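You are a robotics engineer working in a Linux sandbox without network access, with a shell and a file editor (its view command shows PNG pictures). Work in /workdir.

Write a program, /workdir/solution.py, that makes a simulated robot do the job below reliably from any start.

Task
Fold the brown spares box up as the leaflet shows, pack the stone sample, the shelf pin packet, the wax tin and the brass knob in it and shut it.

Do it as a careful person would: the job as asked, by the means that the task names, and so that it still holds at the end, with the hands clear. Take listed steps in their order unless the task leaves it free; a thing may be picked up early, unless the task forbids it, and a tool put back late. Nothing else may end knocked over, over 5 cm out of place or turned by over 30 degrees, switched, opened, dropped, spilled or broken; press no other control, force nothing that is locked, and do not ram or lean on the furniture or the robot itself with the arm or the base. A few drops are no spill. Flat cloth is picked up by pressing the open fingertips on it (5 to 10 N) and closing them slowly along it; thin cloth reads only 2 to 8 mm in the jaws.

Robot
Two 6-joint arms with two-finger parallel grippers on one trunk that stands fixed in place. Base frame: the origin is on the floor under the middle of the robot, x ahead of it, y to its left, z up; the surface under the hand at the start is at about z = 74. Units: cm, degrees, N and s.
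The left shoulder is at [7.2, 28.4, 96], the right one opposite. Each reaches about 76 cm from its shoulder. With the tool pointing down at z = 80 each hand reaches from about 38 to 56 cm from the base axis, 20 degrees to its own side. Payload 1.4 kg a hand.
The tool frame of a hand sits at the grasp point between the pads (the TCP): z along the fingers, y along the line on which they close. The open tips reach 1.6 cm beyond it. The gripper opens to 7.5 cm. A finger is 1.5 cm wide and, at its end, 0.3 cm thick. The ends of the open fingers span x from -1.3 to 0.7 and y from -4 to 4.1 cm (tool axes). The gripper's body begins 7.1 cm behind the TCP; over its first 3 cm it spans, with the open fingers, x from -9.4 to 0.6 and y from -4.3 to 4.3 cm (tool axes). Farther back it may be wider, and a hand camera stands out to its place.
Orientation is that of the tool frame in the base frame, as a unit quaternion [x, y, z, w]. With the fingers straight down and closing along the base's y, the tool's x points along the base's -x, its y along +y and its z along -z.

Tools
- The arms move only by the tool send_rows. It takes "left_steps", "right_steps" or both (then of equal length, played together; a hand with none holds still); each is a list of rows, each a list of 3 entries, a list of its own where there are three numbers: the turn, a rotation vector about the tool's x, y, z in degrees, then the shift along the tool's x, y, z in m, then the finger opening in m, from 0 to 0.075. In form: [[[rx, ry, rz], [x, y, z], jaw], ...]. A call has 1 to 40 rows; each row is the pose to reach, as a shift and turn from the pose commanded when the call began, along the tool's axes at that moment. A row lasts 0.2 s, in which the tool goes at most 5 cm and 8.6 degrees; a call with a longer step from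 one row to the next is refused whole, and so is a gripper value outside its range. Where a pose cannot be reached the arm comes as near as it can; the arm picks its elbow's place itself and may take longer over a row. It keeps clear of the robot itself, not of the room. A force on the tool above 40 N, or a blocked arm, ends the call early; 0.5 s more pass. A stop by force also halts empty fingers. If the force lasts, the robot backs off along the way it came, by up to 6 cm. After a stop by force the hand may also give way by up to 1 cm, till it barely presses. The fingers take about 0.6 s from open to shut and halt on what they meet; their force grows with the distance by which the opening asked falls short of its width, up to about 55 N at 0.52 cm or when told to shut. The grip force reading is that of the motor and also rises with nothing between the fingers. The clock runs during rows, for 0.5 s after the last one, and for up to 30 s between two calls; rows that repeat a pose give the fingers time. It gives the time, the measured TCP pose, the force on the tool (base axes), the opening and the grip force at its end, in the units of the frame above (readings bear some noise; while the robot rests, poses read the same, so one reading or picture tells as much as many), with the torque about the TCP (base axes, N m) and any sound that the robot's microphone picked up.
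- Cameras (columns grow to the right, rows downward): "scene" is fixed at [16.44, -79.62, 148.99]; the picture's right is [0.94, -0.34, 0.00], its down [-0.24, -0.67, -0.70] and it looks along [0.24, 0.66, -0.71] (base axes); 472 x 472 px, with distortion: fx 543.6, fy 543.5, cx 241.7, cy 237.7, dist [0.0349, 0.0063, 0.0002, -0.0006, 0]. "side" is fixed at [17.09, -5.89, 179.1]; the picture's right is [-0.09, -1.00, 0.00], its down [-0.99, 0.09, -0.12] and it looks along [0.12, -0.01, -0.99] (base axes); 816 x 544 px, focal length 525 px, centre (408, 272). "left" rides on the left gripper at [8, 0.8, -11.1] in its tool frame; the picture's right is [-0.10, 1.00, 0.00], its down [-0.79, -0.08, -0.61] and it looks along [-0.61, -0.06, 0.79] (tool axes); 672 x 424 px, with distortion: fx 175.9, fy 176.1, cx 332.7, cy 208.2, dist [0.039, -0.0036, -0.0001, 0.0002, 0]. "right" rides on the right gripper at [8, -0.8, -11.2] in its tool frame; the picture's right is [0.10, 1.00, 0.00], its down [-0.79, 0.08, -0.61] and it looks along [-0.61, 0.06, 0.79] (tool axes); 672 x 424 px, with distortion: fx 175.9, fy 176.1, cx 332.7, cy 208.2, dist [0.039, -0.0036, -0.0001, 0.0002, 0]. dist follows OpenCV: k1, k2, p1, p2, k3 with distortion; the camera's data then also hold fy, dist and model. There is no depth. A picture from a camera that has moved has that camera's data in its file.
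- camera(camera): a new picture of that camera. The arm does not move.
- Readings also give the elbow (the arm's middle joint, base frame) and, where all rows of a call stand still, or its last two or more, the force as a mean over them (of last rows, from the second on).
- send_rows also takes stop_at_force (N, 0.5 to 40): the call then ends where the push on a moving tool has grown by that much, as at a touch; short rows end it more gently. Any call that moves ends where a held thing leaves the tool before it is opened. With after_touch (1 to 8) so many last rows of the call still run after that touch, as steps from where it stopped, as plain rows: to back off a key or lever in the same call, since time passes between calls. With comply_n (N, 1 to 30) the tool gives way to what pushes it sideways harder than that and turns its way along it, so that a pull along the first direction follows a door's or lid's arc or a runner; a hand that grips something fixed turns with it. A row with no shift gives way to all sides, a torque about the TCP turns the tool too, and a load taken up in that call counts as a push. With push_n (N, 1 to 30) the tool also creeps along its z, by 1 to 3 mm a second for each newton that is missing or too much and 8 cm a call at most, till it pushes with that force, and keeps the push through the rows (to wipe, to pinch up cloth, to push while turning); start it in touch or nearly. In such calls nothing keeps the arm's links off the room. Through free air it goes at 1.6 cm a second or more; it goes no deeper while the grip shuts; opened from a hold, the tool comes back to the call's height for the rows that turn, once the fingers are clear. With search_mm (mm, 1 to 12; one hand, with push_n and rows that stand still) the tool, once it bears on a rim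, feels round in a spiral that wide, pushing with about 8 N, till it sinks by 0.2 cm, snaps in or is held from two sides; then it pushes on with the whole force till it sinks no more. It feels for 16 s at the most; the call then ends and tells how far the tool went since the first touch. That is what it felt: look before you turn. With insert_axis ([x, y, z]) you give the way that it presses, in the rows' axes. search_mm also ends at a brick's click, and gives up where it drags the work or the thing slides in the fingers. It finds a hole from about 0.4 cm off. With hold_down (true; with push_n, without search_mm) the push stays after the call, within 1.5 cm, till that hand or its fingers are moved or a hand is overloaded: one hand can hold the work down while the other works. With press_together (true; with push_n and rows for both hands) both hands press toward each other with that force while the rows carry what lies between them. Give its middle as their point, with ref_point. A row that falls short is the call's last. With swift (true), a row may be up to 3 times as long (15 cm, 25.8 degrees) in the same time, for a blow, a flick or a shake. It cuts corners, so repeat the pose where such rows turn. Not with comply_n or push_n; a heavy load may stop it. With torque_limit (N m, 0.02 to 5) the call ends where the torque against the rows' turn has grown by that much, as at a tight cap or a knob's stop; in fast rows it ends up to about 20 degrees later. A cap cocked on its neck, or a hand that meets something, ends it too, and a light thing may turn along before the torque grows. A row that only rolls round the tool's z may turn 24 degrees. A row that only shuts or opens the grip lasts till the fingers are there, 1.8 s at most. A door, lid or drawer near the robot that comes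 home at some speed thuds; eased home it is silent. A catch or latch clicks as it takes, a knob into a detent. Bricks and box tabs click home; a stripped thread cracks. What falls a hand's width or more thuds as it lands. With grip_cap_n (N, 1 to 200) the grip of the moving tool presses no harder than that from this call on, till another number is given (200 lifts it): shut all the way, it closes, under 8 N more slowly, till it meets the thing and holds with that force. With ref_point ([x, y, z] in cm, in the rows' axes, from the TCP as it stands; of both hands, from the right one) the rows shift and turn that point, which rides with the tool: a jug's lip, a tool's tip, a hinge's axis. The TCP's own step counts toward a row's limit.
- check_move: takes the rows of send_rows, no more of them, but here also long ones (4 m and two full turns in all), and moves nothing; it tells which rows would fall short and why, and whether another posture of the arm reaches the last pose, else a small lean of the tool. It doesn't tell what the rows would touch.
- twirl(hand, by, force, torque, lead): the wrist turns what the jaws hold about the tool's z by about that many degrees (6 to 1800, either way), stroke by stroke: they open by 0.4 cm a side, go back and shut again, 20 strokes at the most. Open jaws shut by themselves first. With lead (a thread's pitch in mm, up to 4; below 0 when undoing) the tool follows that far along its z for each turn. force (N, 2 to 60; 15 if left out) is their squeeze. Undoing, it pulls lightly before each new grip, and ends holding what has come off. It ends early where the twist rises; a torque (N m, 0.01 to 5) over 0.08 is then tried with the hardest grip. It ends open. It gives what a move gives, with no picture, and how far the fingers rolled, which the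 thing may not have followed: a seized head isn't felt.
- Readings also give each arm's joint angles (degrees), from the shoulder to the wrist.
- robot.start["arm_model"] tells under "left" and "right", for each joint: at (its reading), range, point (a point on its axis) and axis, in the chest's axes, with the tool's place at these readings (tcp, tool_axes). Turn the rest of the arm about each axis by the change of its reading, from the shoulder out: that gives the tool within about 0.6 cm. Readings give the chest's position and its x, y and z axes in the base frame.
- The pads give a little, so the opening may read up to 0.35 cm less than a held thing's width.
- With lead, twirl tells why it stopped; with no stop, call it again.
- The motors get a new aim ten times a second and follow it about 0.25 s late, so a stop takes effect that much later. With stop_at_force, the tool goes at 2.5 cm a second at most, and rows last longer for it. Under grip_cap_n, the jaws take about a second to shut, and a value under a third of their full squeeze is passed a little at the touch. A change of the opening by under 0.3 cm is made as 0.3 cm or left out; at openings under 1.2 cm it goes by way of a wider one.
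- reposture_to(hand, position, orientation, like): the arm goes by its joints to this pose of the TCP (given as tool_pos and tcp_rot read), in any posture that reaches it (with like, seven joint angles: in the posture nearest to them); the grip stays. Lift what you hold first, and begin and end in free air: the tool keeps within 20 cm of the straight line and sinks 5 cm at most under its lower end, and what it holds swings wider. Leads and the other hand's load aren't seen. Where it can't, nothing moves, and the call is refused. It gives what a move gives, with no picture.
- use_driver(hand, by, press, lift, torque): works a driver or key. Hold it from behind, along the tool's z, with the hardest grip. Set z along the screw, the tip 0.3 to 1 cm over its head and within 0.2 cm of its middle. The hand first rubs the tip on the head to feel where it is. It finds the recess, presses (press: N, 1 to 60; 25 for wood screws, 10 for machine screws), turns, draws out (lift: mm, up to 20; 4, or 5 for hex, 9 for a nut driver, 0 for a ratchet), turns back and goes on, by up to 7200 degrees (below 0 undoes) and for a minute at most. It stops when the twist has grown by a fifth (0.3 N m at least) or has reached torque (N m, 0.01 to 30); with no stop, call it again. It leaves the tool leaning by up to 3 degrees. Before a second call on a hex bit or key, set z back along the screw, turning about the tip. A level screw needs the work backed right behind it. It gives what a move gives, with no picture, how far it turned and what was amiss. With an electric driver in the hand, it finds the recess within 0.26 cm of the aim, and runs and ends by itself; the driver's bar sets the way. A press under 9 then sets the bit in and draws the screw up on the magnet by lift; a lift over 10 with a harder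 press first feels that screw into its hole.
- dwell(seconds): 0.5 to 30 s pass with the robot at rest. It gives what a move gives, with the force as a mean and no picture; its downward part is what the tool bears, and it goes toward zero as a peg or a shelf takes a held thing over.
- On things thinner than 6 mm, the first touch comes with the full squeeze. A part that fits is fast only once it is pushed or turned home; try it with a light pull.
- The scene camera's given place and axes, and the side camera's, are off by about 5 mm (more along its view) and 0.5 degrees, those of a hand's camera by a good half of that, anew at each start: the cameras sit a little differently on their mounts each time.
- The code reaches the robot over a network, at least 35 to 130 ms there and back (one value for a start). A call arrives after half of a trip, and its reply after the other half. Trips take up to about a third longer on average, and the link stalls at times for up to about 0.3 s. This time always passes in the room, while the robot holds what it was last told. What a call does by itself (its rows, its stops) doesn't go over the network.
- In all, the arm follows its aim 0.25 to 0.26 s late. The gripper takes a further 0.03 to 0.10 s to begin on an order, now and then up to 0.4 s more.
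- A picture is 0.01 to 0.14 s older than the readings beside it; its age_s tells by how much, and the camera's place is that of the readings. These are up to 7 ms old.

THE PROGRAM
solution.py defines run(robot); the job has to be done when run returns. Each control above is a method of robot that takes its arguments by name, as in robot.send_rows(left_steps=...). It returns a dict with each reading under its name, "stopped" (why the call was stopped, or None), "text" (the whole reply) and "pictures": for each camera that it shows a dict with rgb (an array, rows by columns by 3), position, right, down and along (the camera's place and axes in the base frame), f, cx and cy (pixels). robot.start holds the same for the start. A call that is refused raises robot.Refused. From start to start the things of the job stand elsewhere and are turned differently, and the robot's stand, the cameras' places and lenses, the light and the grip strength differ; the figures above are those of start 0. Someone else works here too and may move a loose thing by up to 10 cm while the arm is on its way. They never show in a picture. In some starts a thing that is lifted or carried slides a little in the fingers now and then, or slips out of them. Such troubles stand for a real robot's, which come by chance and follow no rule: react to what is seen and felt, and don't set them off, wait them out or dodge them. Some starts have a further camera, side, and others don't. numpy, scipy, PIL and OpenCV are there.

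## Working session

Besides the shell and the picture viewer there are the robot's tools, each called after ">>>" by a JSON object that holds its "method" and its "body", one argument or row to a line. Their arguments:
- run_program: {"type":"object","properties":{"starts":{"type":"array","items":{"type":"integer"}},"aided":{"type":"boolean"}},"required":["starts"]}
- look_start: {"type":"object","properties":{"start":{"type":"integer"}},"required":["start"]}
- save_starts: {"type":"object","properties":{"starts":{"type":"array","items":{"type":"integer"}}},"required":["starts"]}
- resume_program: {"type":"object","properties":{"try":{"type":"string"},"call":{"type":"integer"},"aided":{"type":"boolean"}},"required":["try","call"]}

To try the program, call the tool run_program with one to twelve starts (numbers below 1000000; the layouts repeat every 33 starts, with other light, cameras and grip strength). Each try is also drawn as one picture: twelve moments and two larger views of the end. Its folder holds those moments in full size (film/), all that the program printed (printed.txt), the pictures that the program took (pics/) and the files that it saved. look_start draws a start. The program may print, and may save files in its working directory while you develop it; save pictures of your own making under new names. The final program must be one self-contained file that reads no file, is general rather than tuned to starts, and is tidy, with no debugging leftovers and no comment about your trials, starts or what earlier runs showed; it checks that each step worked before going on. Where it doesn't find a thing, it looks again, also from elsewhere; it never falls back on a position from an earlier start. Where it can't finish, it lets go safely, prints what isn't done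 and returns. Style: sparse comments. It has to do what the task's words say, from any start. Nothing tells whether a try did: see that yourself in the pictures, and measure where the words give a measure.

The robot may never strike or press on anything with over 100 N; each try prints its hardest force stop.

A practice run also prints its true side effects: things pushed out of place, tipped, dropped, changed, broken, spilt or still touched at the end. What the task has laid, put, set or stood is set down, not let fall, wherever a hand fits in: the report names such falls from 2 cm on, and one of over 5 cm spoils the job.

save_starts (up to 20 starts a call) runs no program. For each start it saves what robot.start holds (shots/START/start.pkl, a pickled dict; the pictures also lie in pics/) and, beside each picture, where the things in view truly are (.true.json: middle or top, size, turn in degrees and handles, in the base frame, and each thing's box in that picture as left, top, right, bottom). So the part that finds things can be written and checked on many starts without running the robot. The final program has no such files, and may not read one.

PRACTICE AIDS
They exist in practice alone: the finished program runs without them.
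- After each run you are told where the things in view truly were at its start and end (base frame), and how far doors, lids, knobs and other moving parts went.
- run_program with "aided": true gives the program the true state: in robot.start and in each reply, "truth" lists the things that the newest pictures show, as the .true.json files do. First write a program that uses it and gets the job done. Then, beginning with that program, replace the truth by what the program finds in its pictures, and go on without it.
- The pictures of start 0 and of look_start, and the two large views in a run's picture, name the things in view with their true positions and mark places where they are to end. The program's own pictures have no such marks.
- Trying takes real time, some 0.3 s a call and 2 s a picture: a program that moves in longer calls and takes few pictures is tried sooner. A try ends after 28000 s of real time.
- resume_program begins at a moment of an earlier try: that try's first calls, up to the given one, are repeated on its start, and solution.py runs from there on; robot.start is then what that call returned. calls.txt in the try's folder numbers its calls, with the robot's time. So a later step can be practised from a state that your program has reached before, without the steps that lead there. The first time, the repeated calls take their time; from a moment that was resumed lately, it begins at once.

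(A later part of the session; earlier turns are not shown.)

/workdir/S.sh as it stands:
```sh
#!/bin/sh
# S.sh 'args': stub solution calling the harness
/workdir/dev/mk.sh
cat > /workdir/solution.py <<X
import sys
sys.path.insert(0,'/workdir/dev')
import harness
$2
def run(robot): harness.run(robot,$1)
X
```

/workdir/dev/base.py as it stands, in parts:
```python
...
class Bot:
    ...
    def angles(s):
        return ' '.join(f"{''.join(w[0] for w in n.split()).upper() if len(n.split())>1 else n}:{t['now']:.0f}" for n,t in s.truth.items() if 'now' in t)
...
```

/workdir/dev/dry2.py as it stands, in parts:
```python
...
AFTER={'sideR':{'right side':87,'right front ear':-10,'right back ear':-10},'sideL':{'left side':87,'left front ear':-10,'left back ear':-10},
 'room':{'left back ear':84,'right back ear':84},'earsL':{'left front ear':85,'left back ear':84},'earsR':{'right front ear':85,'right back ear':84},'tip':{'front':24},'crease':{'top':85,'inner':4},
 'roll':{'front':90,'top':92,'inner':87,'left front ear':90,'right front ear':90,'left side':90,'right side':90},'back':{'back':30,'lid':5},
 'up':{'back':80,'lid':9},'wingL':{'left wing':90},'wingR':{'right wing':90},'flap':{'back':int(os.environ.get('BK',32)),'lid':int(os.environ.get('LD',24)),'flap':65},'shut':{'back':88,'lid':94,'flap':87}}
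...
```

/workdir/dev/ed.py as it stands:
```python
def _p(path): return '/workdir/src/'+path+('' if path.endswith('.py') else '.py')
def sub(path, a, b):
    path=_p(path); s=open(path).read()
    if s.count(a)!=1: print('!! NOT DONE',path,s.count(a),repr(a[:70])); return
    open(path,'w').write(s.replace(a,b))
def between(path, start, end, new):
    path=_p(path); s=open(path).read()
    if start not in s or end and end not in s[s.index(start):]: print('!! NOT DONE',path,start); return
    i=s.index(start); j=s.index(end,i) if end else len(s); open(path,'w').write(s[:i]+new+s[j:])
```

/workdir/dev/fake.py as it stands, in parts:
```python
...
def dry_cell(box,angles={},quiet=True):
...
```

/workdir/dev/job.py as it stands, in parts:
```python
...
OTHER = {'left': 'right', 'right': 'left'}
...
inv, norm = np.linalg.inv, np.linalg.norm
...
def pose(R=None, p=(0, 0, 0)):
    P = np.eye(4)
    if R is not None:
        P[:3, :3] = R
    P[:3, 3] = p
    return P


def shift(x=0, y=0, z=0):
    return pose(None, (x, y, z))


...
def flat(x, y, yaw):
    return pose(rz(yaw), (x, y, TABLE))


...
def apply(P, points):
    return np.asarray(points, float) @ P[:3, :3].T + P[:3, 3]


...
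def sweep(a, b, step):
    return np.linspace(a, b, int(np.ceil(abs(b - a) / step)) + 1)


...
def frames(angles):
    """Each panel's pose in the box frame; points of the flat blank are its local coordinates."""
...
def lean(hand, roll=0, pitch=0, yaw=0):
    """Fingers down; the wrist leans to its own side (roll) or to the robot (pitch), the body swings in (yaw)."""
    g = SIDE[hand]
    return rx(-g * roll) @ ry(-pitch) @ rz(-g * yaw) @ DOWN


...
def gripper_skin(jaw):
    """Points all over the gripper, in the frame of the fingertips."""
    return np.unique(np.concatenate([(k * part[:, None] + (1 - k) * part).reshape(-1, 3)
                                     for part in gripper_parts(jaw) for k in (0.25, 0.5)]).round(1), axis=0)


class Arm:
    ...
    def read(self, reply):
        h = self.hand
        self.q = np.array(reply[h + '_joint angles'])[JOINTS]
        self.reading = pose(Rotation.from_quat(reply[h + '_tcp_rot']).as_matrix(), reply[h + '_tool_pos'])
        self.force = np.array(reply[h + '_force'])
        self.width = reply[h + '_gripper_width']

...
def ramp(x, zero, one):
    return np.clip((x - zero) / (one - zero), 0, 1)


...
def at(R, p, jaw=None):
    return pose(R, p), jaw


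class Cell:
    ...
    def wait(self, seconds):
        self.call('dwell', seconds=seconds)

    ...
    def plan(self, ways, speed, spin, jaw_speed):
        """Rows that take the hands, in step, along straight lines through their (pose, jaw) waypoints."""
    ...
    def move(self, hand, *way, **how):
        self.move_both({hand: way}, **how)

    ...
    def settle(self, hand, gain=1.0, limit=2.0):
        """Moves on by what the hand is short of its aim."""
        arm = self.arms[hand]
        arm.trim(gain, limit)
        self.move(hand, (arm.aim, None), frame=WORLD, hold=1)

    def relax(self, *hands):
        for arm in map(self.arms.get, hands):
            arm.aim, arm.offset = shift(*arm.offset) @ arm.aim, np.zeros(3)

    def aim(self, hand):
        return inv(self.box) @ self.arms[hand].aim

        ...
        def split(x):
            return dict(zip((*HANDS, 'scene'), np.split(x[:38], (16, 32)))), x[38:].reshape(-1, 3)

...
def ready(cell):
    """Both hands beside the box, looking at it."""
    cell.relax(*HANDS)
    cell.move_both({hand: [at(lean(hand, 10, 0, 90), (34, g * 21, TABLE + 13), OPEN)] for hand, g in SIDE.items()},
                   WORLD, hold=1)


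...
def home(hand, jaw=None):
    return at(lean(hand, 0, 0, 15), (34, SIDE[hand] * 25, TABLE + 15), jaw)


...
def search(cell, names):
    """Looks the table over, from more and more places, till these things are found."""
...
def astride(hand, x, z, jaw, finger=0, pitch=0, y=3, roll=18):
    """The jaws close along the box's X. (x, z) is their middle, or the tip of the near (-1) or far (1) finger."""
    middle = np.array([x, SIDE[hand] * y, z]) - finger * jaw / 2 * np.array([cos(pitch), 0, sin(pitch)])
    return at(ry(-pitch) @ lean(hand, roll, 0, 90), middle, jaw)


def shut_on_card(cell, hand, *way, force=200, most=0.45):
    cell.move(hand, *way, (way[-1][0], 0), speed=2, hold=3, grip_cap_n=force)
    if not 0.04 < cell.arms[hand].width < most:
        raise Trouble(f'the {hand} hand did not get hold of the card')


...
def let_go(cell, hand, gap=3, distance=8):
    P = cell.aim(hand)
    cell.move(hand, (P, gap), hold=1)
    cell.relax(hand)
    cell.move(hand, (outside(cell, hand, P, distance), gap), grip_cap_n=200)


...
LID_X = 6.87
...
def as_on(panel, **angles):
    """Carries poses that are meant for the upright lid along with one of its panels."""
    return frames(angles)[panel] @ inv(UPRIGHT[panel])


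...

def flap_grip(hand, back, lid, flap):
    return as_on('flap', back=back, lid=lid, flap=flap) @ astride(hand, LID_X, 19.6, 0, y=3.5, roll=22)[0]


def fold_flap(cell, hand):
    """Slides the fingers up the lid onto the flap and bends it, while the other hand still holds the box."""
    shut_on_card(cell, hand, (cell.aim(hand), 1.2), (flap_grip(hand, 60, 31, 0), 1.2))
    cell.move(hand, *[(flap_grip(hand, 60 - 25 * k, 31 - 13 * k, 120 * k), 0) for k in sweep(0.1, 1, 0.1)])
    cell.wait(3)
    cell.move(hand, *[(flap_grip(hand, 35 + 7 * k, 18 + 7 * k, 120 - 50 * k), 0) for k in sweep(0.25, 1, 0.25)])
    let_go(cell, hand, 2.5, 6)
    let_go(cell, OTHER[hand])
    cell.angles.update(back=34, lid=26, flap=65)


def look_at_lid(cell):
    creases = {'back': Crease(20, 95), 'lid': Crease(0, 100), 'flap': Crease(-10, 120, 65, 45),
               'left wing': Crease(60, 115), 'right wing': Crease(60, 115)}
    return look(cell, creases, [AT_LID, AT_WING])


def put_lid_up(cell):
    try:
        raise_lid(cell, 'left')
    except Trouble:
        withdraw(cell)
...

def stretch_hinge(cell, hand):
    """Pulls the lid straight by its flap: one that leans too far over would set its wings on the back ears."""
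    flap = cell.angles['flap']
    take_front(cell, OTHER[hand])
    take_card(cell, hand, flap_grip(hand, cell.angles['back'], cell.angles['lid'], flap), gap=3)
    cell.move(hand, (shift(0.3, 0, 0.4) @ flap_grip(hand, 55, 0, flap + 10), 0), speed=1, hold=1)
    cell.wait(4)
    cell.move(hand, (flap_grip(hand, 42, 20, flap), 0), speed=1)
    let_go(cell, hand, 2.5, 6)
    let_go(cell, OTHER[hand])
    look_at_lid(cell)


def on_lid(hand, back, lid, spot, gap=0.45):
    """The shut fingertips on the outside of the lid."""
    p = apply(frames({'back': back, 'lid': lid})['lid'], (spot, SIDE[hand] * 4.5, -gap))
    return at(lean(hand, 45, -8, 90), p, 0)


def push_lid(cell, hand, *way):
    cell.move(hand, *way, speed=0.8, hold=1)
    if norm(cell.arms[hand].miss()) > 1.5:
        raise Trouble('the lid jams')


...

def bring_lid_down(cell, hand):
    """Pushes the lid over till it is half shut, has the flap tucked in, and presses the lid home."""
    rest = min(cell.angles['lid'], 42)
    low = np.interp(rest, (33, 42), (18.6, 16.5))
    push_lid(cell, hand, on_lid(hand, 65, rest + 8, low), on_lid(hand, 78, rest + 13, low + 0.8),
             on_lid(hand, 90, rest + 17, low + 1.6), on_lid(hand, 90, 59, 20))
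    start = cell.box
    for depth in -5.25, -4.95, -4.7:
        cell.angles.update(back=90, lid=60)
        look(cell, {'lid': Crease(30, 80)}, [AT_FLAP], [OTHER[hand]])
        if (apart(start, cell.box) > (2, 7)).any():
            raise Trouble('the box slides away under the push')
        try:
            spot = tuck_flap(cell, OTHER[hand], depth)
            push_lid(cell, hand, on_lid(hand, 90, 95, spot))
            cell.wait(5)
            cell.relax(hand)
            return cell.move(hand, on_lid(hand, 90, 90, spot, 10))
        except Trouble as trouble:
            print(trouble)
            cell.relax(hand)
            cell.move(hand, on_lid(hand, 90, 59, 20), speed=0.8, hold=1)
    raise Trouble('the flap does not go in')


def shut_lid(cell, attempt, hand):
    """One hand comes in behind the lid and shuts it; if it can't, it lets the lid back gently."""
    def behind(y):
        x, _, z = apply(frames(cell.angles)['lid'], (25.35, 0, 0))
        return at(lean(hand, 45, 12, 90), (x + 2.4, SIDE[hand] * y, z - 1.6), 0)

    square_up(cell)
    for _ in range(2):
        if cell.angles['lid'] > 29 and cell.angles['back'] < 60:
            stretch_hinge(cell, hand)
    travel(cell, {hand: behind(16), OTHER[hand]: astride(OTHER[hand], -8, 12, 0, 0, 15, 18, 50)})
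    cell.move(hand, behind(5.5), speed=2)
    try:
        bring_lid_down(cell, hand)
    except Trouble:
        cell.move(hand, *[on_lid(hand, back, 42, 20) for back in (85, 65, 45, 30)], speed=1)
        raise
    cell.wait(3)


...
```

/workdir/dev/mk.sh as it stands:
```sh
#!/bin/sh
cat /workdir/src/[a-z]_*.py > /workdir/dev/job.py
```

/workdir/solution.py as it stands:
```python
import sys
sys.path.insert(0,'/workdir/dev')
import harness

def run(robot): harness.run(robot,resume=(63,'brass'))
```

```bash
cd /workdir; head -70 runs/064_start56/log.txt | cut -c1-200; grep -n "TROUBLE\|look_at_lid" runs/064_start56/log.txt | cut -c1-200
```

```text
413 SEEN look_at_lid:1802 39.0,-0.0,-0.6 err -0.2,-0.4,-0.6 sup 511/574 back:30[31](35/37) lid:37[36](35/36) flap:64[65](44/46) LW:96[94](48/51) RW:98[97](34/37)
414 take_front:1763 R -6.4,-10.4,9.8 e0.2,0.2,0.4 w5.00 F[-4  0  0] | 39.2,0.4,0 LS:89 RFE:90 RS:89 LFE:90 LBE:85 front:90 top:89 inner:90 RBE:85 back:31 LW:94 RW:97 lid:36 flap:65
415 take_front:1763 R -6.3,-5.5,3.2 e0.4,0.5,0.4 w0.61 F[ 0 -1  0] | 39.9,0.3,-1 
416 stretch_hinge:1899 L 11.0,6.5,21.1 e-0.0,0.0,-0.1 w3.00 F[-4  2 -1] | 39.9,0.3,-1 
417 stretch_hinge:1899 L 16.0,3.4,15.7 e0.1,-0.1,0.1 w0.00 F[ 0 -1  0] | 39.9,0.3,-1 lid:34 flap:62
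TROUBLE the left hand did not get hold of the card
418 release:2028 L 16.1,3.3,15.8 e0.1,-0.1,0.2 w2.45 F[-4  2  0] | 39.9,0.3,-1 
419 release:2028 R -6.0,-5.4,3.3 e0.2,0.1,0.1 w3.10 F[-1 -1  2] | 39.9,0.3,-1 
420 retreat:2038 L -5.8,27.1,18.0 e0.5,0.2,0.0 w2.45 F[ 1 -1  2] | 39.9,0.3,-1 back:27
422 retreat:2038 R -5.5,-27.0,18.2 e0.2,0.0,0.2 w3.10 F[-2  0 -1] | 39.9,0.3,-1 
426 SEEN fold_till:1603 39.6,-0.3,-2.1 err -0.3,-0.6,-1.1 sup 110/128 back:19[27](5/5) lid:46[33](3/3) flap:63[61](0/0)
436 SEEN fold_till:1604 39.6,-0.2,-2.2 err -0.3,-0.5,-1.2 sup 649/729 back:26[27](48/52) lid:35[33](46/49) flap:59[61](52/53)
437 take_front:1763 R -6.7,-10.7,9.3 e-0.1,-0.1,-0.1 w4.90 F[-3  0 -1] | 39.9,0.3,-1 
438 take_front:1763 R -6.4,-6.0,2.9 e0.2,-0.0,0.1 w0.61 F[-1  0  0] | 40.0,0.3,-1 
439 stretch_hinge:1899 L 13.8,6.4,21.4 e-0.1,-0.1,0.3 w2.96 F[-4  2 -1] | 40.0,0.3,-1 
440 stretch_hinge:1899 L 17.8,3.4,14.9 e0.3,-0.1,0.2 w0.10 F[-1  1  1] | 40.0,0.3,-1 lid:36 flap:59
441 stretch_hinge:1900 L 16.8,3.5,15.9 e-0.3,0.0,-0.6 w0.11 F[ 4 -3 -1] | 40.0,0.3,-1 lid:34
442 wait 4 | 40.1,0.3,-1 
443 stretch_hinge:1902 L 16.4,3.4,16.2 e0.1,-0.1,0.1 w0.10 F[-5  3 -1] | 40.1,0.3,-1 lid:29 flap:56
444 stretch_hinge:1903 L 16.4,3.4,16.2 e-0.0,-0.1,0.1 w2.51 F[0 0 2] | 40.1,0.3,-1 
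445 stretch_hinge:1903 L 13.6,5.5,20.7 e0.1,-0.3,-0.1 w2.51 F[ 4 -2  1] | 40.1,0.3,-1 
446 stretch_hinge:1904 R -6.3,-5.9,3.0 e0.3,0.1,0.2 w3.00 F[-3 -2  0] | 40.1,0.3,-1 
447 stretch_hinge:1904 R -6.1,-10.3,9.6 e0.5,0.3,0.2 w3.00 F[ 0  0 -1] | 40.1,0.3,-1 
454 SEEN look_at_lid:1802 39.8,-0.2,-2.2 err -0.3,-0.5,-1.2 sup 512/579 back:30[27](35/38) lid:32[30](40/43) flap:55[56](52/54) LW:96[94](46/50) RW:97[96](35/36)
455 take_front:1763 R -6.7,-10.7,9.3 e-0.1,-0.1,-0.1 w4.92 F[-3 -1  1] | 40.1,0.3,-1 
456 take_front:1763 R -6.5,-5.9,3.0 e0.2,0.1,0.2 w0.61 F[ 0 -1  0] | 40.3,0.3,-1 top:91 back:30
457 stretch_hinge:1899 L 13.9,6.5,21.8 e0.0,0.0,-0.1 w2.98 F[-4  2 -1] | 40.3,0.3,-1 
458 stretch_hinge:1899 L 17.5,3.4,15.5 e0.3,-0.1,0.2 w0.11 F[1 1 2] | 40.3,0.3,-2 lid:36
459 stretch_hinge:1900 L 17.0,3.4,16.0 e-0.2,-0.1,-0.5 w0.10 F[ 6 -2 -1] | 40.3,0.3,-2 flap:54
460 wait 4 | 40.3,0.3,-2 
461 stretch_hinge:1902 L 16.6,3.4,16.3 e0.1,-0.1,0.1 w0.10 F[-5  2 -1] | 40.4,0.3,-2 lid:31 flap:51
462 stretch_hinge:1903 L 16.4,3.3,16.1 e-0.0,-0.2,-0.0 w2.51 F[-5  3 -1] | 40.4,0.3,-2 
463 stretch_hinge:1903 L 14.2,5.8,21.2 e0.2,0.0,0.1 w2.51 F[ 4 -2  2] | 40.4,0.3,-2 
464 stretch_hinge:1904 R -6.5,-6.0,3.0 e0.1,0.0,0.2 w3.00 F[ 0 -1  1] | 40.4,0.3,-2 inner:88
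465 stretch_hinge:1904 R -6.0,-10.4,9.5 e0.6,0.2,0.2 w3.00 F[ 0  0 -1] | 40.4,0.3,-2 
472 SEEN look_at_lid:1802 40.1,-0.2,-2.5 err -0.3,-0.5,-0.5 sup 515/579 back:31[30](36/37) lid:33[32](40/41) flap:51[52](53/55) LW:96[94](47/50) RW:97[96](34/36)
473 shut_lid:1980 L 20.2,16.1,13.3 e0.4,0.1,0.4 w0.00 F[-4 -1  0] R -8.0,-18.2,11.8 e-0.0,-0.2,-0.2 w0.00 F[-1  1  2] | 40.4,0.3,-2 
474 shut_lid:1981 L 19.8,5.4,13.0 e-0.0,-0.1,0.1 w0.00 F[2 0 1] | 40.4,0.3,-2 flap:54
475 push_lid:1915 L 1.0,4.4,9.8 e0.5,-0.1,-0.0 w0.00 F[4 1 0] | 36.7,-2.6,20 LBE:88 back:61 lid:56 flap:62
478 SEEN bring_lid_down:1954 36.4,-3.0,19.0 err -0.4,-0.3,-1.0 sup 80/132 lid:28[56](2/9)
479 shut_lid:1985 L 14.5,4.6,10.0 e0.1,0.1,0.0 w0.00 F[-4  2  1] | 34.6,-2.9,31 LBE:85 back:28 lid:41
TROUBLE the box slides away under the push
480 release:2028 R -6.7,-12.7,10.0 e0.0,0.0,0.0 w7.49 F[ 0 -2 -1] | 34.6,-2.9,31 
481 release:2028 L 14.4,4.6,9.9 e-0.1,0.0,-0.0 w2.51 F[2 0 0] | 34.6,-2.9,31 back:32
482 retreat:2038 R -10.6,-21.6,18.0 e0.5,-0.0,0.0 w7.49 F[-3  0 -2] | 34.6,-2.9,31 
484 retreat:2038 L 6.5,29.7,17.8 e-0.0,0.2,-0.2 w2.51 F[ 2 -2  0] | 34.6,-2.9,31 
488 SEEN fold_till:1603 34.2,-3.2,29.7 err -0.5,-0.1,-1.3 sup 153/171 back:27[32](7/7) lid:43[42](3/3) flap:51[62](0/0)
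498 SEEN fold_till:1604 34.3,-3.2,29.8 err -0.4,-0.1,-1.2 sup 642/710 back:31[32](42/44) lid:39[37](35/36) flap:60[62](58/58)
499 take_front:1763 R -6.6,-10.6,9.4 e0.0,-0.0,0.0 w4.88 F[1 0 0] | 34.6,-2.9,31 lid:37
500 take_front:1763 R -6.7,-5.9,2.8 e-0.1,0.1,-0.0 w0.61 F[-1 -1  2] | 34.7,-2.8,31 
501 slide_to:1392 R -6.8,-6.0,2.8 e-0.1,0.0,0.0 w0.61 F[2 0 3] | 38.4,0.5,2 
502 slide_to:1393 R -6.6,-6.1,2.8 e0.0,-0.1,-0.0 w0.61 F[-4 -3  7] | 38.4,0.5,2 
503 square_up:1891 R -6.4,-6.0,2.8 e0.2,0.0,-0.0 w3.00 F[2 1 0] | 38.4,0.5,2 
504 square_up:1891 R -6.2,-10.3,9.5 e0.4,0.2,0.1 w3.00 F[ 1  0 -3] | 38.4,0.5,2 
511 SEEN look_at_lid:1802 38.2,0.0,1.1 err -0.2,-0.5,-0.9 sup 500/575 back:32[32](35/37) lid:37[37](37/38) flap:61[62](46/48) LW:96[94](46/51) RW:97[96](34/37)
512 take_front:1763 R -6.6,-10.6,9.4 e0.0,-0.0,0.1 w4.90 F[-2  0  0] | 38.4,0.5,2 
513 take_front:1763 R -6.3,-6.0,2.9 e0.4,0.0,0.1 w0.61 F[-3 -2  0] | 38.7,0.6,3 
514 stretch_hinge:1899 L 10.6,6.5,21.5 e-0.2,0.0,-0.1 w3.00 F[-3  1  0] | 38.7,0.6,3 
515 stretch_hinge:1899 L 15.8,3.1,16.3 e0.3,-0.4,0.4 w0.11 F[-4  2  0] | 38.8,0.6,2 
516 stretch_hinge:1900 L 17.0,3.2,16.4 e-0.1,-0.3,-0.1 w0.11 F[-4  2  0] | 38.8,0.6,2 lid:25
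517 wait 4 | 38.8,0.6,2 
518 stretch_hinge:1902 L 16.6,3.2,16.4 e0.3,-0.3,0.3 w0.11 F[-3  2 -1] | 38.8,0.6,2 lid:31 flap:59
519 stretch_hinge:1903 L 16.3,3.4,16.2 e-0.0,-0.1,0.1 w2.51 F[-3  1  0] | 38.8,0.6,2 
520 stretch_hinge:1903 L 13.5,5.5,20.6 e0.1,-0.3,-0.2 w2.51 F[ 3 -2  0] | 38.8,0.6,2 
521 stretch_hinge:1904 R -6.4,-6.0,2.8 e0.2,0.0,-0.0 w3.00 F[ 2 -1  0] | 38.8,0.6,2 
522 stretch_hinge:1904 R -6.2,-10.4,9.5 e0.5,0.2,0.1 w3.00 F[ 0  0 -2] | 38.8,0.6,2 
529 SEEN look_at_lid:1802 38.6,0.1,1.1 err -0.3,-0.5,-0.9 sup 507/572 back:31[31](37/38) lid:33[32](40/41) flap:57[58](53/55) LW:96[94](46/48) RW:98[96](34/38)
530 take_front:1763 R -6.6,-10.7,9.3 e0.1,-0.1,-0.1 w5.04 F[-3  0  0] | 38.8,0.6,2 
531 take_front:1763 R -6.3,-6.0,2.9 e0.4,0.0,0.1 w0.61 F[1 1 0] | 39.1,0.7,3 
532 stretch_hinge:1899 L 12.7,6.6,21.9 e-0.1,0.1,0.1 w3.00 F[-4  2 -2] | 39.1,0.7,3 
1:413 SEEN look_at_lid:1802 39.0,-0.0,-0.6 err -0.2,-0.4,-0.6 sup 511/574 back:30[31](35/37) lid:37[36](35/36) flap:64[65](44/46) LW:96[94](48/51) RW:98[97](34/37)
6:TROUBLE the left hand did not get hold of the card
24:454 SEEN look_at_lid:1802 39.8,-0.2,-2.2 err -0.3,-0.5,-1.2 sup 512/579 back:30[27](35/38) lid:32[30](40/43) flap:55[56](52/54) LW:96[94](46/50) RW:97[96](35/36)
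36:472 SEEN look_at_lid:1802 40.1,-0.2,-2.5 err -0.3,-0.5,-0.5 sup 515/579 back:31[30](36/37) lid:33[32](40/41) flap:51[52](53/55) LW:96[94](47/50) RW:97[96](34/36)
42:TROUBLE the box slides away under the push
55:511 SEEN look_at_lid:1802 38.2,0.0,1.1 err -0.2,-0.5,-0.9 sup 500/575 back:32[32](35/37) lid:37[37](37/38) flap:61[62](46/48) LW:96[94](46/51) RW:97[96](34/37)
67:529 SEEN look_at_lid:1802 38.6,0.1,1.1 err -0.3,-0.5,-0.9 sup 507/572 back:31[31](37/38) lid:33[32](40/41) flap:57[58](53/55) LW:96[94](46/48) RW:98[96](34/38)
79:547 SEEN look_at_lid:1802 38.9,0.2,1.6 err -0.3,-0.5,-1.4 sup 511/574 back:31[30](36/37) lid:34[33](41/41) flap:53[54](54/56) LW:96[94](47/49) RW:98[96](34/38)
85:TROUBLE the box slides away under the push
98:586 SEEN look_at_lid:1802 38.2,0.1,1.1 err -0.3,-0.5,-0.9 sup 513/576 back:31[31](36/37) lid:36[37](39/40) flap:60[61](46/48) LW:96[94](48/50) RW:98[96](33/37)
110:604 SEEN look_at_lid:1802 38.4,0.1,1.0 err -0.3,-0.5,-1.0 sup 519/579 back:31[30](36/38) lid:32[31](40/42) flap:56[57](53/55) LW:96[93](50/51) RW:97[96](35/37)
122:622 SEEN look_at_lid:1802 38.7,0.2,1.1 err -0.3,-0.5,-0.9 sup 511/575 back:31[30](36/38) lid:32[31](40/41) flap:53[54](52/55) LW:96[93](49/50) RW:98[96](35/37)
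128:TROUBLE the box slides away under the push
141:661 SEEN look_at_lid:1802 38.3,-0.0,1.1 err -0.2,-0.5,-0.9 sup 506/570 back:31[31](36/37) lid:36[37](39/40) flap:60[61](46/48) LW:95[93](47/50) RW:98[96](33/36)
153:679 SEEN look_at_lid:1802 38.6,-0.0,0.7 err -0.3,-0.5,-1.3 sup 519/581 back:30[31](36/38) lid:32[31](41/42) flap:56[57](53/56) LW:96[93](49/50) RW:97[96](36/38)
165:697 SEEN look_at_lid:1802 38.9,0.1,1.0 err -0.3,-0.5,-1.0 sup 514/576 back:30[31](36/38) lid:32[31](41/42) flap:52[54](53/55) LW:96[93](48/49) RW:97[96](34/37)
171:TROUBLE the box slides away under the push
178:TROUBLE shut the lid: the back does not stay folded
```

```bash
cd /workdir/dev; cat > t32.py <<'E'
import glob,re
for f in sorted(glob.glob('../runs/06[123]_*/log.txt')):
    L=open(f).read().split('\n'); lid=None; out=[]
    i=[k for k,l in enumerate(L) if 'STATE wingR' in l]
    if not i: continue
    for l in L[i[0]:]:
        m=re.search(r' lid:(\d+)',l)
        if m and 'SEEN' not in l: lid=int(m[1])
        if re.search('crease_hinge|fold_flap|take_front',l): out.append((l,lid))
        if 'STATE flap' in l: break
    g=lambda k:(re.search(r' e(\S+)',out[k][0])[1],out[k][1],re.search(r'\| ([\d.]+)',out[k][0])[1])
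    print(f[8:-8].ljust(12),'front %-14s %2s %s |'%g(3),'back %-14s %2s %s |'%g(5),'grip %-14s %2s %s |'%g(6),'fold %-14s %2s %s |'%g(7),'rest',lid)
E
python3 t32.py
```

```text
061_start10  front 0.4,0.3,0.6     4 39.3 | back -0.1,0.0,-0.3  22 39.3 | grip 0.0,-0.1,-0.2  29 39.2 | fold -0.0,-0.2,0.2  29 39.2 | rest 17
061_start11  front -0.0,0.2,0.3    5 38.0 | back 0.1,-0.1,-0.1  28 38.1 | grip 0.0,-0.1,0.1   28 38.1 | fold -0.0,0.1,0.1   30 38.0 | rest 20
061_start12  front 0.2,-0.1,-0.0   6 38.5 | back 0.2,0.0,-0.0   31 38.5 | grip 0.2,-0.3,0.2   28 38.5 | fold 0.0,-0.0,-0.1  28 38.4 | rest 22
061_start24  front -0.2,0.1,-0.0  14 39.0 | back 0.4,-0.1,0.1   33 39.3 | grip 0.2,-0.3,0.1   29 39.3 | fold 0.0,0.1,0.1    32 39.1 | rest 22
061_start6   front 0.2,0.1,0.0     6 39.2 | back 0.1,-0.1,-0.2  32 39.2 | grip 0.1,-0.2,-0.2  36 39.2 | fold -0.1,-0.2,-0.1 32 39.1 | rest 22
061_start7   front 0.3,0.5,0.8     5 38.5 | back 0.2,0.0,-0.1   28 38.6 | grip -0.0,0.1,0.2   28 38.6 | fold 0.1,0.1,-0.0   33 38.4 | rest 21
061_start8   front 0.2,-0.0,0.0    5 39.1 | back 0.1,0.0,-0.1   28 39.1 | grip 0.1,-0.1,0.1   28 39.0 | fold -0.0,0.1,0.1   30 38.9 | rest 21
061_start9   front 0.3,0.4,0.6     3 38.2 | back 0.0,-0.1,-0.1  25 38.2 | grip 0.1,-0.2,0.1   25 38.2 | fold 0.0,-0.1,0.3   30 38.1 | rest 20
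062_start0   front 0.2,0.1,-0.0    4 39.2 | back 0.1,0.0,-0.2   27 39.3 | grip 0.2,-0.3,-0.1  34 39.3 | fold -0.0,0.1,0.3   31 39.1 | rest 20
062_start14  front 0.2,0.1,-0.1    7 37.9 | back 0.3,-0.2,0.0   33 38.0 | grip 0.1,-0.2,0.2   29 38.0 | fold 0.0,0.0,-0.1   29 37.8 | rest 22
062_start15  front 0.2,0.2,0.0     5 38.4 | back 0.1,0.0,-0.1   29 38.5 | grip 0.1,-0.2,0.3   26 38.4 | fold -0.0,0.1,-0.1  34 38.3 | rest 21
062_start16  front 0.4,0.3,0.5     4 39.2 | back 0.3,-0.1,-0.1  32 39.2 | grip 0.2,-0.0,0.1   28 39.2 | fold 0.0,0.1,0.1    33 39.0 | rest 22
062_start17  front 0.3,0.1,0.0     4 38.8 | back 0.4,-0.1,-0.0  34 38.8 | grip 0.1,-0.2,0.1   30 38.9 | fold 0.0,-0.0,0.0   34 38.8 | rest 24
062_start18  front -0.0,-0.1,-0.1  9 37.9 | back -0.0,-0.0,-0.1 29 38.0 | grip 0.0,-0.2,0.2   26 38.0 | fold -0.1,0.0,0.1   26 37.9 | rest 20
062_start20  front 0.2,0.1,0.1     5 38.3 | back 0.2,0.0,-0.1   32 38.4 | grip 0.0,-0.2,0.1   29 38.3 | fold -0.1,-0.1,0.0  31 38.3 | rest 22
062_start21  front 0.1,0.2,-0.1    6 38.9 | back 0.0,-0.1,-0.0  29 39.0 | grip 0.1,-0.1,0.1   26 39.0 | fold -0.1,-0.1,0.1  31 39.0 | rest 20
063_start37  front 0.4,0.1,0.5     5 37.6 | back 0.2,-0.1,0.0   30 37.7 | grip 0.0,-0.1,-0.1  33 37.7 | fold 0.1,-0.1,0.1   33 37.7 | rest 22
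063_start51  front 0.1,0.1,-0.2    7 38.0 | back -0.0,-0.1,-0.2 29 38.0 | grip 0.1,-0.1,0.0   27 38.0 | fold -0.0,-0.0,0.1  31 37.8 | rest 20
063_start55  front 0.2,0.0,0.0     4 39.6 | back 0.2,0.0,-0.1   27 39.6 | grip 0.1,-0.1,-0.1  34 39.5 | fold -0.1,-0.1,0.3  32 39.5 | rest 20
063_start56  front 0.5,0.5,0.5     3 39.1 | back 0.2,0.1,-0.1   25 39.1 | grip 0.5,-0.5,0.6   43 39.0 | fold -0.1,-0.2,-0.6 40 39.0 | rest 36
063_start58  front 0.1,0.1,0.1     5 38.5 | back 0.3,0.1,-0.0   32 38.5 | grip 0.1,0.1,0.2    28 38.4 | fold -0.0,0.1,0.1   30 38.4 | rest 22
063_start59  front -0.0,0.2,-0.0   6 38.2 | back 0.1,-0.0,-0.1  33 38.2 | grip 0.0,-0.1,0.0   33 38.2 | fold -0.0,0.0,-0.2  29 38.1 | rest 22
063_start60  front 0.2,0.0,-0.0    4 39.4 | back 0.3,-0.1,-0.1  30 39.5 | grip 0.1,-0.2,0.1   26 39.5 | fold -0.0,-0.1,0.3  32 39.4 | rest 22
063_start61  front 0.2,0.2,0.6     4 38.2 | back 0.1,-0.1,-0.1  28 38.3 | grip 0.1,-0.1,0.2   28 38.3 | fold -0.1,-0.1,0.1  28 38.2 | rest 20
063_start62  front -0.0,-0.2,0.1   9 39.1 | back 0.2,0.0,-0.1   32 39.2 | grip 0.1,-0.2,0.1   28 39.2 | fold -0.0,0.1,-0.1  31 39.2 | rest 22
063_start63  front 0.0,0.1,-0.1   12 38.4 | back 0.4,-0.2,-0.0  36 38.5 | grip -0.1,-0.3,-0.1 31 38.6 | fold -0.0,0.1,0.2   35 38.4 | rest 23
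063_start64  front -0.0,0.1,0.2    7 38.4 | back 0.3,-0.1,-0.1  33 38.6 | grip 0.3,-0.2,0.3   28 38.7 | fold -0.0,-0.1,-0.1 28 38.6 | rest 22
063_start65  front 0.3,0.1,0.1     5 39.9 | back 0.2,-0.1,0.0   32 39.9 | grip 0.2,-0.2,0.2   28 39.9 | fold -0.1,0.0,-0.1  33 39.8 | rest 23
```

```bash
cd /workdir/dev; cat > /tmp/e3.py <<'E'
from ed import *
between('h_lid',"def stretch_hinge(","def on_lid(","")
sub('h_lid',"""    for _ in range(2):
        if cell.angles['lid'] > 29 and cell.angles['back'] < 60:
            stretch_hinge(cell, hand)
""","")
sub('h_lid',"def on_lid(hand, back, lid, spot, gap=0.45):","def on_lid(hand, back, lid, spot, gap=0.45, roll=45):")
sub('h_lid',"return at(lean(hand, 45, -8, 90), p, 0)","return at(lean(hand, roll, -8, 90), p, 0)")
E
PYTHONPATH=. python3 /tmp/e3.py; ./mk.sh; cat > t33.py <<'E'
from dry2 import *
A={}
for k in 'sideR sideL room earsL earsR tip crease roll back up wingL wingR flap'.split(): A.update(AFTER[k])
for back,lid,spot in (55,48,18.6),(60,45,16),(64,42,14),(75,44,14),(90,46,14),(90,55,17):
  for roll,pitch,y in (45,-8,4.5),(45,-20,4.5),(55,-12,4.5),(62,-8,4.5),(62,-15,4.5),(62,-15,3),(70,-8,3),(70,-15,2):
    c=dry_cell(flat(39.8,0,0)); c.angles={**A,'back':back,'lid':lid}; c.things={}
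    p=apply(frames(c.angles)['lid'],(spot,y,-0.45)); P=c.box@pose(lean('left',roll,pitch,90),p)
    pts=apply(P,gripper_skin(0)); far=pts[norm(pts-P[:3,3],axis=1)>3]
    L=c.box@frames(c.angles)['lid']; q=apply(inv(L),far); m=(abs(q[:,1])<10)&(q[:,0]>12)&(q[:,0]<25.6)
    try: job.ready(c); el=c.plan({'left':[(P,0)]},4,10,7.5)[-1]['left'][1][2]
    except Trouble: el=-1
    print(f'({roll},{pitch},{y}) gap{-q[m,2].max():.1f} z{pts[:,2].min()-74:.1f} e{el:.0f}',end=' | ')
  print('<-',back,lid,spot)
E
python3 t33.py
```

```text
(45,-8,4.5) gap0.2 z10.2 e65 | (45,-20,4.5) gap0.9 z10.2 e-1 | (55,-12,4.5) gap0.3 z10.1 e61 | (62,-8,4.5) gap-0.0 z8.3 e75 | (62,-15,4.5) gap0.4 z8.0 e54 | (62,-15,3) gap-0.3 z8.0 e55 | (70,-8,3) gap-0.2 z6.0 e80 | (70,-15,2) gap-0.5 z5.8 e57 | <- 55 48 18.6
(45,-8,4.5) gap-0.7 z7.9 e67 | (45,-20,4.5) gap1.0 z7.9 e-1 | (55,-12,4.5) gap0.2 z7.8 e63 | (62,-8,4.5) gap-0.5 z6.0 e77 | (62,-15,4.5) gap0.5 z5.7 e56 | (62,-15,3) gap-0.1 z5.7 e56 | (70,-8,3) gap-0.8 z3.7 e81 | (70,-15,2) gap-0.3 z3.5 e58 | <- 60 45 16
(45,-8,4.5) gap-0.6 z6.2 e68 | (45,-20,4.5) gap1.1 z6.1 e-1 | (55,-12,4.5) gap0.4 z6.1 e64 | (62,-8,4.5) gap-0.4 z4.2 e77 | (62,-15,4.5) gap0.5 z4.0 e56 | (62,-15,3) gap0.0 z4.0 e56 | (70,-8,3) gap-0.6 z1.9 e80 | (70,-15,2) gap-0.3 z1.7 e58 | <- 64 42 14
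(45,-8,4.5) gap0.8 z6.5 e74 | (45,-20,4.5) gap1.5 z6.4 e39 | (55,-12,4.5) gap0.8 z6.4 e70 | (62,-8,4.5) gap0.3 z4.5 e83 | (62,-15,4.5) gap0.7 z4.3 e64 | (62,-15,3) gap0.7 z4.3 e64 | (70,-8,3) gap0.1 z2.2 e86 | (70,-15,2) gap0.5 z2.0 e66 | <- 75 44 14
(45,-8,4.5) gap1.4 z6.4 e82 | (45,-20,4.5) gap2.0 z6.4 e53 | (55,-12,4.5) gap1.2 z6.4 e79 | (62,-8,4.5) gap0.7 z4.5 e90 | (62,-15,4.5) gap1.0 z4.2 e73 | (62,-15,3) gap1.0 z4.2 e74 | (70,-8,3) gap0.3 z2.2 e93 | (70,-15,2) gap0.7 z2.0 e75 | <- 90 46 14
(45,-8,4.5) gap1.7 z8.0 e90 | (45,-20,4.5) gap2.2 z7.9 e67 | (55,-12,4.5) gap1.4 z7.9 e88 | (62,-8,4.5) gap0.9 z6.1 e99 | (62,-15,4.5) gap1.2 z5.8 e84 | (62,-15,3) gap1.2 z5.8 e84 | (70,-8,3) gap0.5 z3.8 e103 | (70,-15,2) gap0.8 z3.6 e87 | <- 90 55 17
```

```bash
cd /workdir/dev; cat > /tmp/e4.py <<'E'
from ed import *
sub('h_lid',"def on_lid(hand, back, lid, spot, gap=0.45, roll=45):","def on_lid(hand, back, lid, spot, gap=0.45):")
sub('h_lid',"return at(lean(hand, roll, -8, 90), p, 0)","return at(lean(hand, 50, -13, 90) if spot < 17 else lean(hand, 45, -8, 90), p, 0)")
between('h_lid',"def bring_lid_down(","    start = cell.box\n",'''def half_shut(cell, hand):
    """A lid that leans far over is pushed low down, so that the back wall is up before the wings reach the ears."""
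    rest = min(cell.angles['lid'], 48)
    if rest < 28:
        way = (65, rest + 8, 18.6), (78, rest + 13, 19.4), (90, rest + 17, 20.2)
    else:
        way = (96 - rest, rest + 10, 18.6), (102 - rest, rest + 5, 14), (76, rest + 7, 14), (90, rest + 10, 14)
    for stop in way:
        push_lid(cell, hand, on_lid(hand, *stop))
    push_lid(cell, hand, on_lid(hand, 90, 59, 20))


def bring_lid_down(cell, hand):
    """Pushes the lid over till it is half shut, has the flap tucked in, and presses the lid home."""
    half_shut(cell, hand)
''')
E
PYTHONPATH=. python3 /tmp/e4.py; cd ..; ./S.sh "resume=(63,'brass')"; cd dev; LD=36 BK=31 python3 dry2.py shut shut 39.7 2 5;  LD=50 BK=42 python3 dry2.py shut shut 39.7 -2 -5
```

```text
shut 56
shut 55
```

>>> {"method": "resume_program", "body": {
  "try": "063_start56",
  "call": 406,
  "aided": true
}}

```text
start 56: the program ran to its end; ended at 835 s after 42 calls; force stops 0; side effects: none; picture: runs/065_start56/film.png
truly, at the start (base frame, cm): brown spares box middle [39.1, 3.3, 74.1], turned -87.0 degrees; stone sample middle [30.2, 27.3, 74.9], turned 141.0 degrees; brown spares box inside top [39.2, 3.3, 74.2], turned -87.0 degrees; shelf pin packet middle [42.7, 30.9, 74.9], turned -20.0 degrees; wax tin middle [51.6, -18.9, 74.9], turned -76.0 degrees; brass knob middle [42.5, -22.5, 75.0], turned 91.0 degrees; brown spares box left side middle [38.5, 16.0, 74.1], turned to 0.0 degrees (shut 90.0, open 0.0); brown spares box right front ear middle [30.0, -9.8, 74.1], turned to -0.0 degrees (shut 90.0, open 0.0); brown spares box right side middle [39.7, -9.4, 74.1], turned to 0.0 degrees (shut 90.0, open 0.0); brown spares box left front ear middle [28.9, 15.5, 74.1], turned to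 -0.0 degrees (shut 90.0, open 0.0); brown spares box left back ear middle [48.0, 16.4, 74.1], turned to 0.0 degrees (shut 90.0, open 0.0); brown spares box front wall middle [29.5, 2.9, 74.1], turned to -0.0 degrees (shut 90.0, open 0.0); brown spares box wall top middle [26.7, 2.7, 74.1], turned to -0.0 degrees (shut 90.0, open 0.0); brown spares box inner wall middle [23.9, 2.6, 74.1], turned to -0.0 degrees (shut 90.0, open 0.0); brown spares box right back ear middle [49.2, -8.9, 74.1], turned to 0.0 degrees (shut 90.0, open 0.0); brown spares box back wall middle [48.7, 3.7, 74.1], turned to -0.0 degrees (shut 90.0, open 0.0)
truly, at the end (base frame, cm): brown spares box middle [38.2, -0.2, 74.1], turned -85.0 degrees; stone sample middle [39.8, 5.5, 75.1], turned 6.0 degrees; brown spares box inside top [38.3, -0.2, 74.2], turned -85.0 degrees; shelf pin packet middle [34.7, 4.8, 75.1], turned -84.0 degrees; wax tin middle [41.0, -5.1, 75.1], turned 3.0 degrees; brass knob middle [36.0, -5.5, 75.2], turned 77.0 degrees; brown spares box left lid wing middle [37.4, 9.4, 77.0], turned to 93.7 degrees (shut 90.0, open 0.0); brown spares box left side middle [37.3, 9.9, 76.7], turned to 89.4 degrees (shut 90.0, open 0.0); brown spares box right lid wing middle [39.2, -9.7, 77.0], turned to 96.5 degrees (shut 90.0, open 0.0); brown spares box right side middle [39.2, -10.3, 76.7], turned to 89.4 degrees (shut 90.0, open 0.0); brown spares box right front ear middle [32.2, -8.0, 76.7], turned to 89.6 degrees (shut 90.0, open 0.0); brown spares box left front ear middle [30.8, 6.3, 76.7], turned to 89.6 degrees (shut 90.0, open 0.0); brown spares box wall top middle [31.5, -0.9, 79.3], turned to 89.2 degrees (shut 90.0, open 0.0); brown spares box left back ear middle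 [44.2, 7.7, 76.7], turned to 89.6 degrees (shut 90.0, open 0.0); brown spares box lid middle [38.6, -0.2, 79.0], turned to 92.8 degrees (shut 90.0, open 0.0); brown spares box front wall middle [31.3, -0.9, 76.7], turned to 89.5 degrees (shut 90.0, open 0.0)
truly, parts that move: brown spares box left side turns from 90 (shut) to 0 (open) degrees: 0 at the start, 0 to 89.4 on the way, 89.4 at the end; brown spares box right front ear turns from 90 (shut) to 0 (open) degrees: -0 at the start, -0 to 89.6 on the way, 89.6 at the end; brown spares box right side turns from 90 (shut) to 0 (open) degrees: 0 at the start, 0 to 89.4 on the way, 89.4 at the end; brown spares box left front ear turns from 90 (shut) to 0 (open) degrees: -0 at the start, -0 to 89.6 on the way, 89.6 at the end; brown spares box left back ear turns from 90 (shut) to 0 (open) degrees: 0 at the start, 0 to 90 on the way, 89.6 at the end; brown spares box front wall turns from 90 (shut) to 0 (open) degrees: -0 at the start, -0 to 89.5 on the way, 89.5 at the end; brown spares box wall top turns from 90 (shut) to 0 (open) degrees: -0 at the start, -0 to 89.2 on the way, 89.2 at the end; brown spares box inner wall turns from 90 (shut) to 0 (open) degrees: -0 at the start, -0 to 90 on the way, 90 at the end
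```

```bash
cd /workdir; head -50 runs/065_start56/log.txt | cut -c1-200
```

```text
413 SEEN look_at_lid:1802 38.9,-0.1,-0.6 err -0.3,-0.5,-0.6 sup 507/575 back:30[31](36/37) lid:37[36](35/37) flap:64[65](44/46) LW:96[94](48/51) RW:97[97](35/38)
414 shut_lid:1973 L 19.4,16.3,13.2 e0.2,0.3,0.0 w0.00 F[-4  0  0] R -8.0,-18.1,12.3 e0.0,-0.1,0.3 w0.00 F[-4  2  0] | 39.2,0.4,0 LS:89 RFE:90 RS:89 LFE:90 LBE:85 front:90 top:89 inner:90 RBE:85 back:3
415 shut_lid:1974 L 19.2,5.7,13.3 e0.1,0.2,0.1 w0.00 F[-6  1  1] | 39.2,0.4,0 
416 push_lid:1902 L 8.3,4.7,10.9 e-0.0,0.2,-0.0 w0.00 F[ 0  0 -2] | 39.2,0.4,0 LBE:87 RBE:87 back:55 lid:53
417 push_lid:1902 L 9.5,4.5,7.0 e0.3,-0.0,0.2 w0.00 F[-5  0  1] | 39.2,0.4,0 back:52 lid:62
418 push_lid:1902 L 8.1,4.5,6.9 e0.3,-0.0,-0.1 w0.00 F[ 7 -1  0] | 38.2,-0.2,5 back:57 lid:52
419 push_lid:1902 L 6.5,4.3,7.0 e0.5,-0.2,0.0 w0.00 F[6 1 1] | 38.2,-0.2,5 back:73
420 push_lid:1902 L 0.7,4.4,9.6 e0.1,-0.1,-0.2 w0.00 F[ 5  0 -1] | 38.2,-0.2,5 back:84 lid:62
423 SEEN bring_lid_down:1950 37.9,-0.8,4.2 err -0.3,-0.6,-0.8 sup 103/124 lid:55[61](10/11)
424 push_lid:1902 L 1.7,4.5,8.9 e0.0,0.0,-0.1 w0.00 F[3 0 1] | 38.2,-0.2,5 lid:67
425 tuck_flap:1916 L 1.8,4.5,8.9 e0.1,-0.0,-0.1 w0.00 F[1 1 0] | 38.2,-0.2,5 
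426 tuck_flap:1918 R -9.4,2.4,8.3 e0.1,0.4,0.5 w0.00 F[-1 -2  2] | 38.2,-0.2,5 
427 tuck_flap:1921 R -8.1,1.8,7.9 e0.1,-0.2,0.1 w0.00 F[0 0 2] | 38.2,-0.2,5 
428 tuck_flap:1921 R -6.8,2.1,6.9 e-0.1,0.1,-0.1 w0.00 F[-4 -1  3] | 38.2,-0.2,5 flap:78
429 tuck_flap:1921 R -5.5,2.1,6.5 e-0.2,0.1,-0.1 w0.00 F[-3 -2  1] | 38.2,-0.2,5 lid:65 flap:98
430 tuck_flap:1922 R -5.4,2.1,6.6 e-0.1,0.1,-0.0 w0.00 F[-2  1 -4] | 38.2,-0.2,5 
431 tuck_flap:1923 L 2.3,3.9,8.0 e1.5,-0.6,0.7 w0.00 F[2 0 7] R -6.0,1.8,6.0 e-0.5,-0.2,-0.5 w0.00 F[-1 -1  0] | 38.2,-0.2,5 LBE:90 back:90 lid:63 flap:101
432 tuck_flap:1925 L 0.7,4.4,7.4 e-0.1,-0.1,0.1 w0.00 F[3 0 3] | 38.2,-0.2,5 back:87 lid:79 flap:105
433 tuck_flap:1927 R -7.3,-13.9,12.6 e0.7,0.1,0.6 w0.00 F[-1  0 -1] | 38.2,-0.2,5 flap:94
434 push_lid:1902 L 0.0,4.7,6.3 e-0.6,0.2,-0.2 w0.00 F[1 0 2] | 38.2,-0.2,5 back:90 lid:86
435 push_lid:1902 L -0.1,4.5,5.4 e-0.6,0.0,0.1 w0.00 F[0 1 6] | 38.2,-0.2,5 lid:92 flap:88
436 wait 5 | 38.2,-0.2,5 
437 bring_lid_down:1958 L 1.0,4.6,15.5 e0.4,0.1,0.1 w0.00 F[-1 -1 -2] | 38.2,-0.2,5 
438 wait 3 | 38.2,-0.2,5 
448 SEEN fold_till:1604 37.9,-0.7,4.4 err -0.3,-0.5,-0.6 sup 331/370 back:89[90](1/2) lid:91[93](94/98) flap:77[88](34/35)
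448 SEEN shut 37.9,-0.7,4.4 err -0.3,-0.5,-0.6
STATE shut call 448 t 835 | 38.2,-0.2,5 LS:89 RFE:90 RS:89 LFE:90 LBE:90 front:90 top:89 inner:90 RBE:90 back:90 LW:94 RW:96 lid:93 flap:88
END t 835 real 89 calls 448
```

```bash
cd /workdir/dev; cat > /tmp/e5.py <<'E'
from ed import *
sub('h_lid',"way = (96 - rest, rest + 10, 18.6), (102 - rest, rest + 5, 14), (76, rest + 7, 14), (90, rest + 10, 14)",
 "way = (88 - rest, rest + 4, 17.5), (95 - rest, rest + 5, 14.6), (76, rest + 6, 16.4), (90, rest + 10, 18.2)")
sub('h_lid',"lean(hand, 50, -13, 90) if spot < 17 else","lean(hand, 50, -14, 90) if spot < 18 else")
between('h_lid',"def flap_grip(","def look_at_lid(",'''def fold_flap(cell, hand):
    """Slides the fingers up the lid onto the flap and bends it, while the other hand still holds the box."""
    G = astride(hand, LID_X, 19.6, 0, y=3.5, roll=22)[0]

    def grip(back, lid, flap):
        taut = 0.3 * ramp(flap, 0, 24)
        return shift(taut / 2, 0, taut) @ as_on('flap', back=back, lid=lid, flap=flap) @ G

    cell.move(hand, (cell.aim(hand), 1.2), (grip(60, 31, 0), 1.2), speed=2, hold=2)
    cell.settle(hand, 0.7, 0.8)
    shut_on_card(cell, hand, (cell.aim(hand), 1.2))
    cell.relax(hand)
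    cell.move(hand, *[(grip(60 - 25 * k, 31 - 13 * k, 120 * k), 0) for k in sweep(0.1, 1, 0.1)])
    cell.wait(3)
    cell.move(hand, *[(grip(35 + 7 * k, 18 + 10 * k, 120 - 53 * k), 0) for k in sweep(0.25, 1, 0.25)])
    let_go(cell, hand, 2.5, 6)
    let_go(cell, OTHER[hand])
    cell.angles.update(back=34, lid=26, flap=65)


''')
E
PYTHONPATH=. python3 /tmp/e5.py; cd ..; ./S.sh "resume=(63,'brass')"; cd dev; LD=36 BK=31 python3 dry2.py shut shut 39.7 2 5;  LD=50 BK=42 python3 dry2.py shut shut 39.7 -2 -5; python3 dry2.py flap flap 34.5
```

```text
shut 56
shut 26 TROUBLE the left hand cannot reach [52.3  1.4 85.2]
flap 38
```

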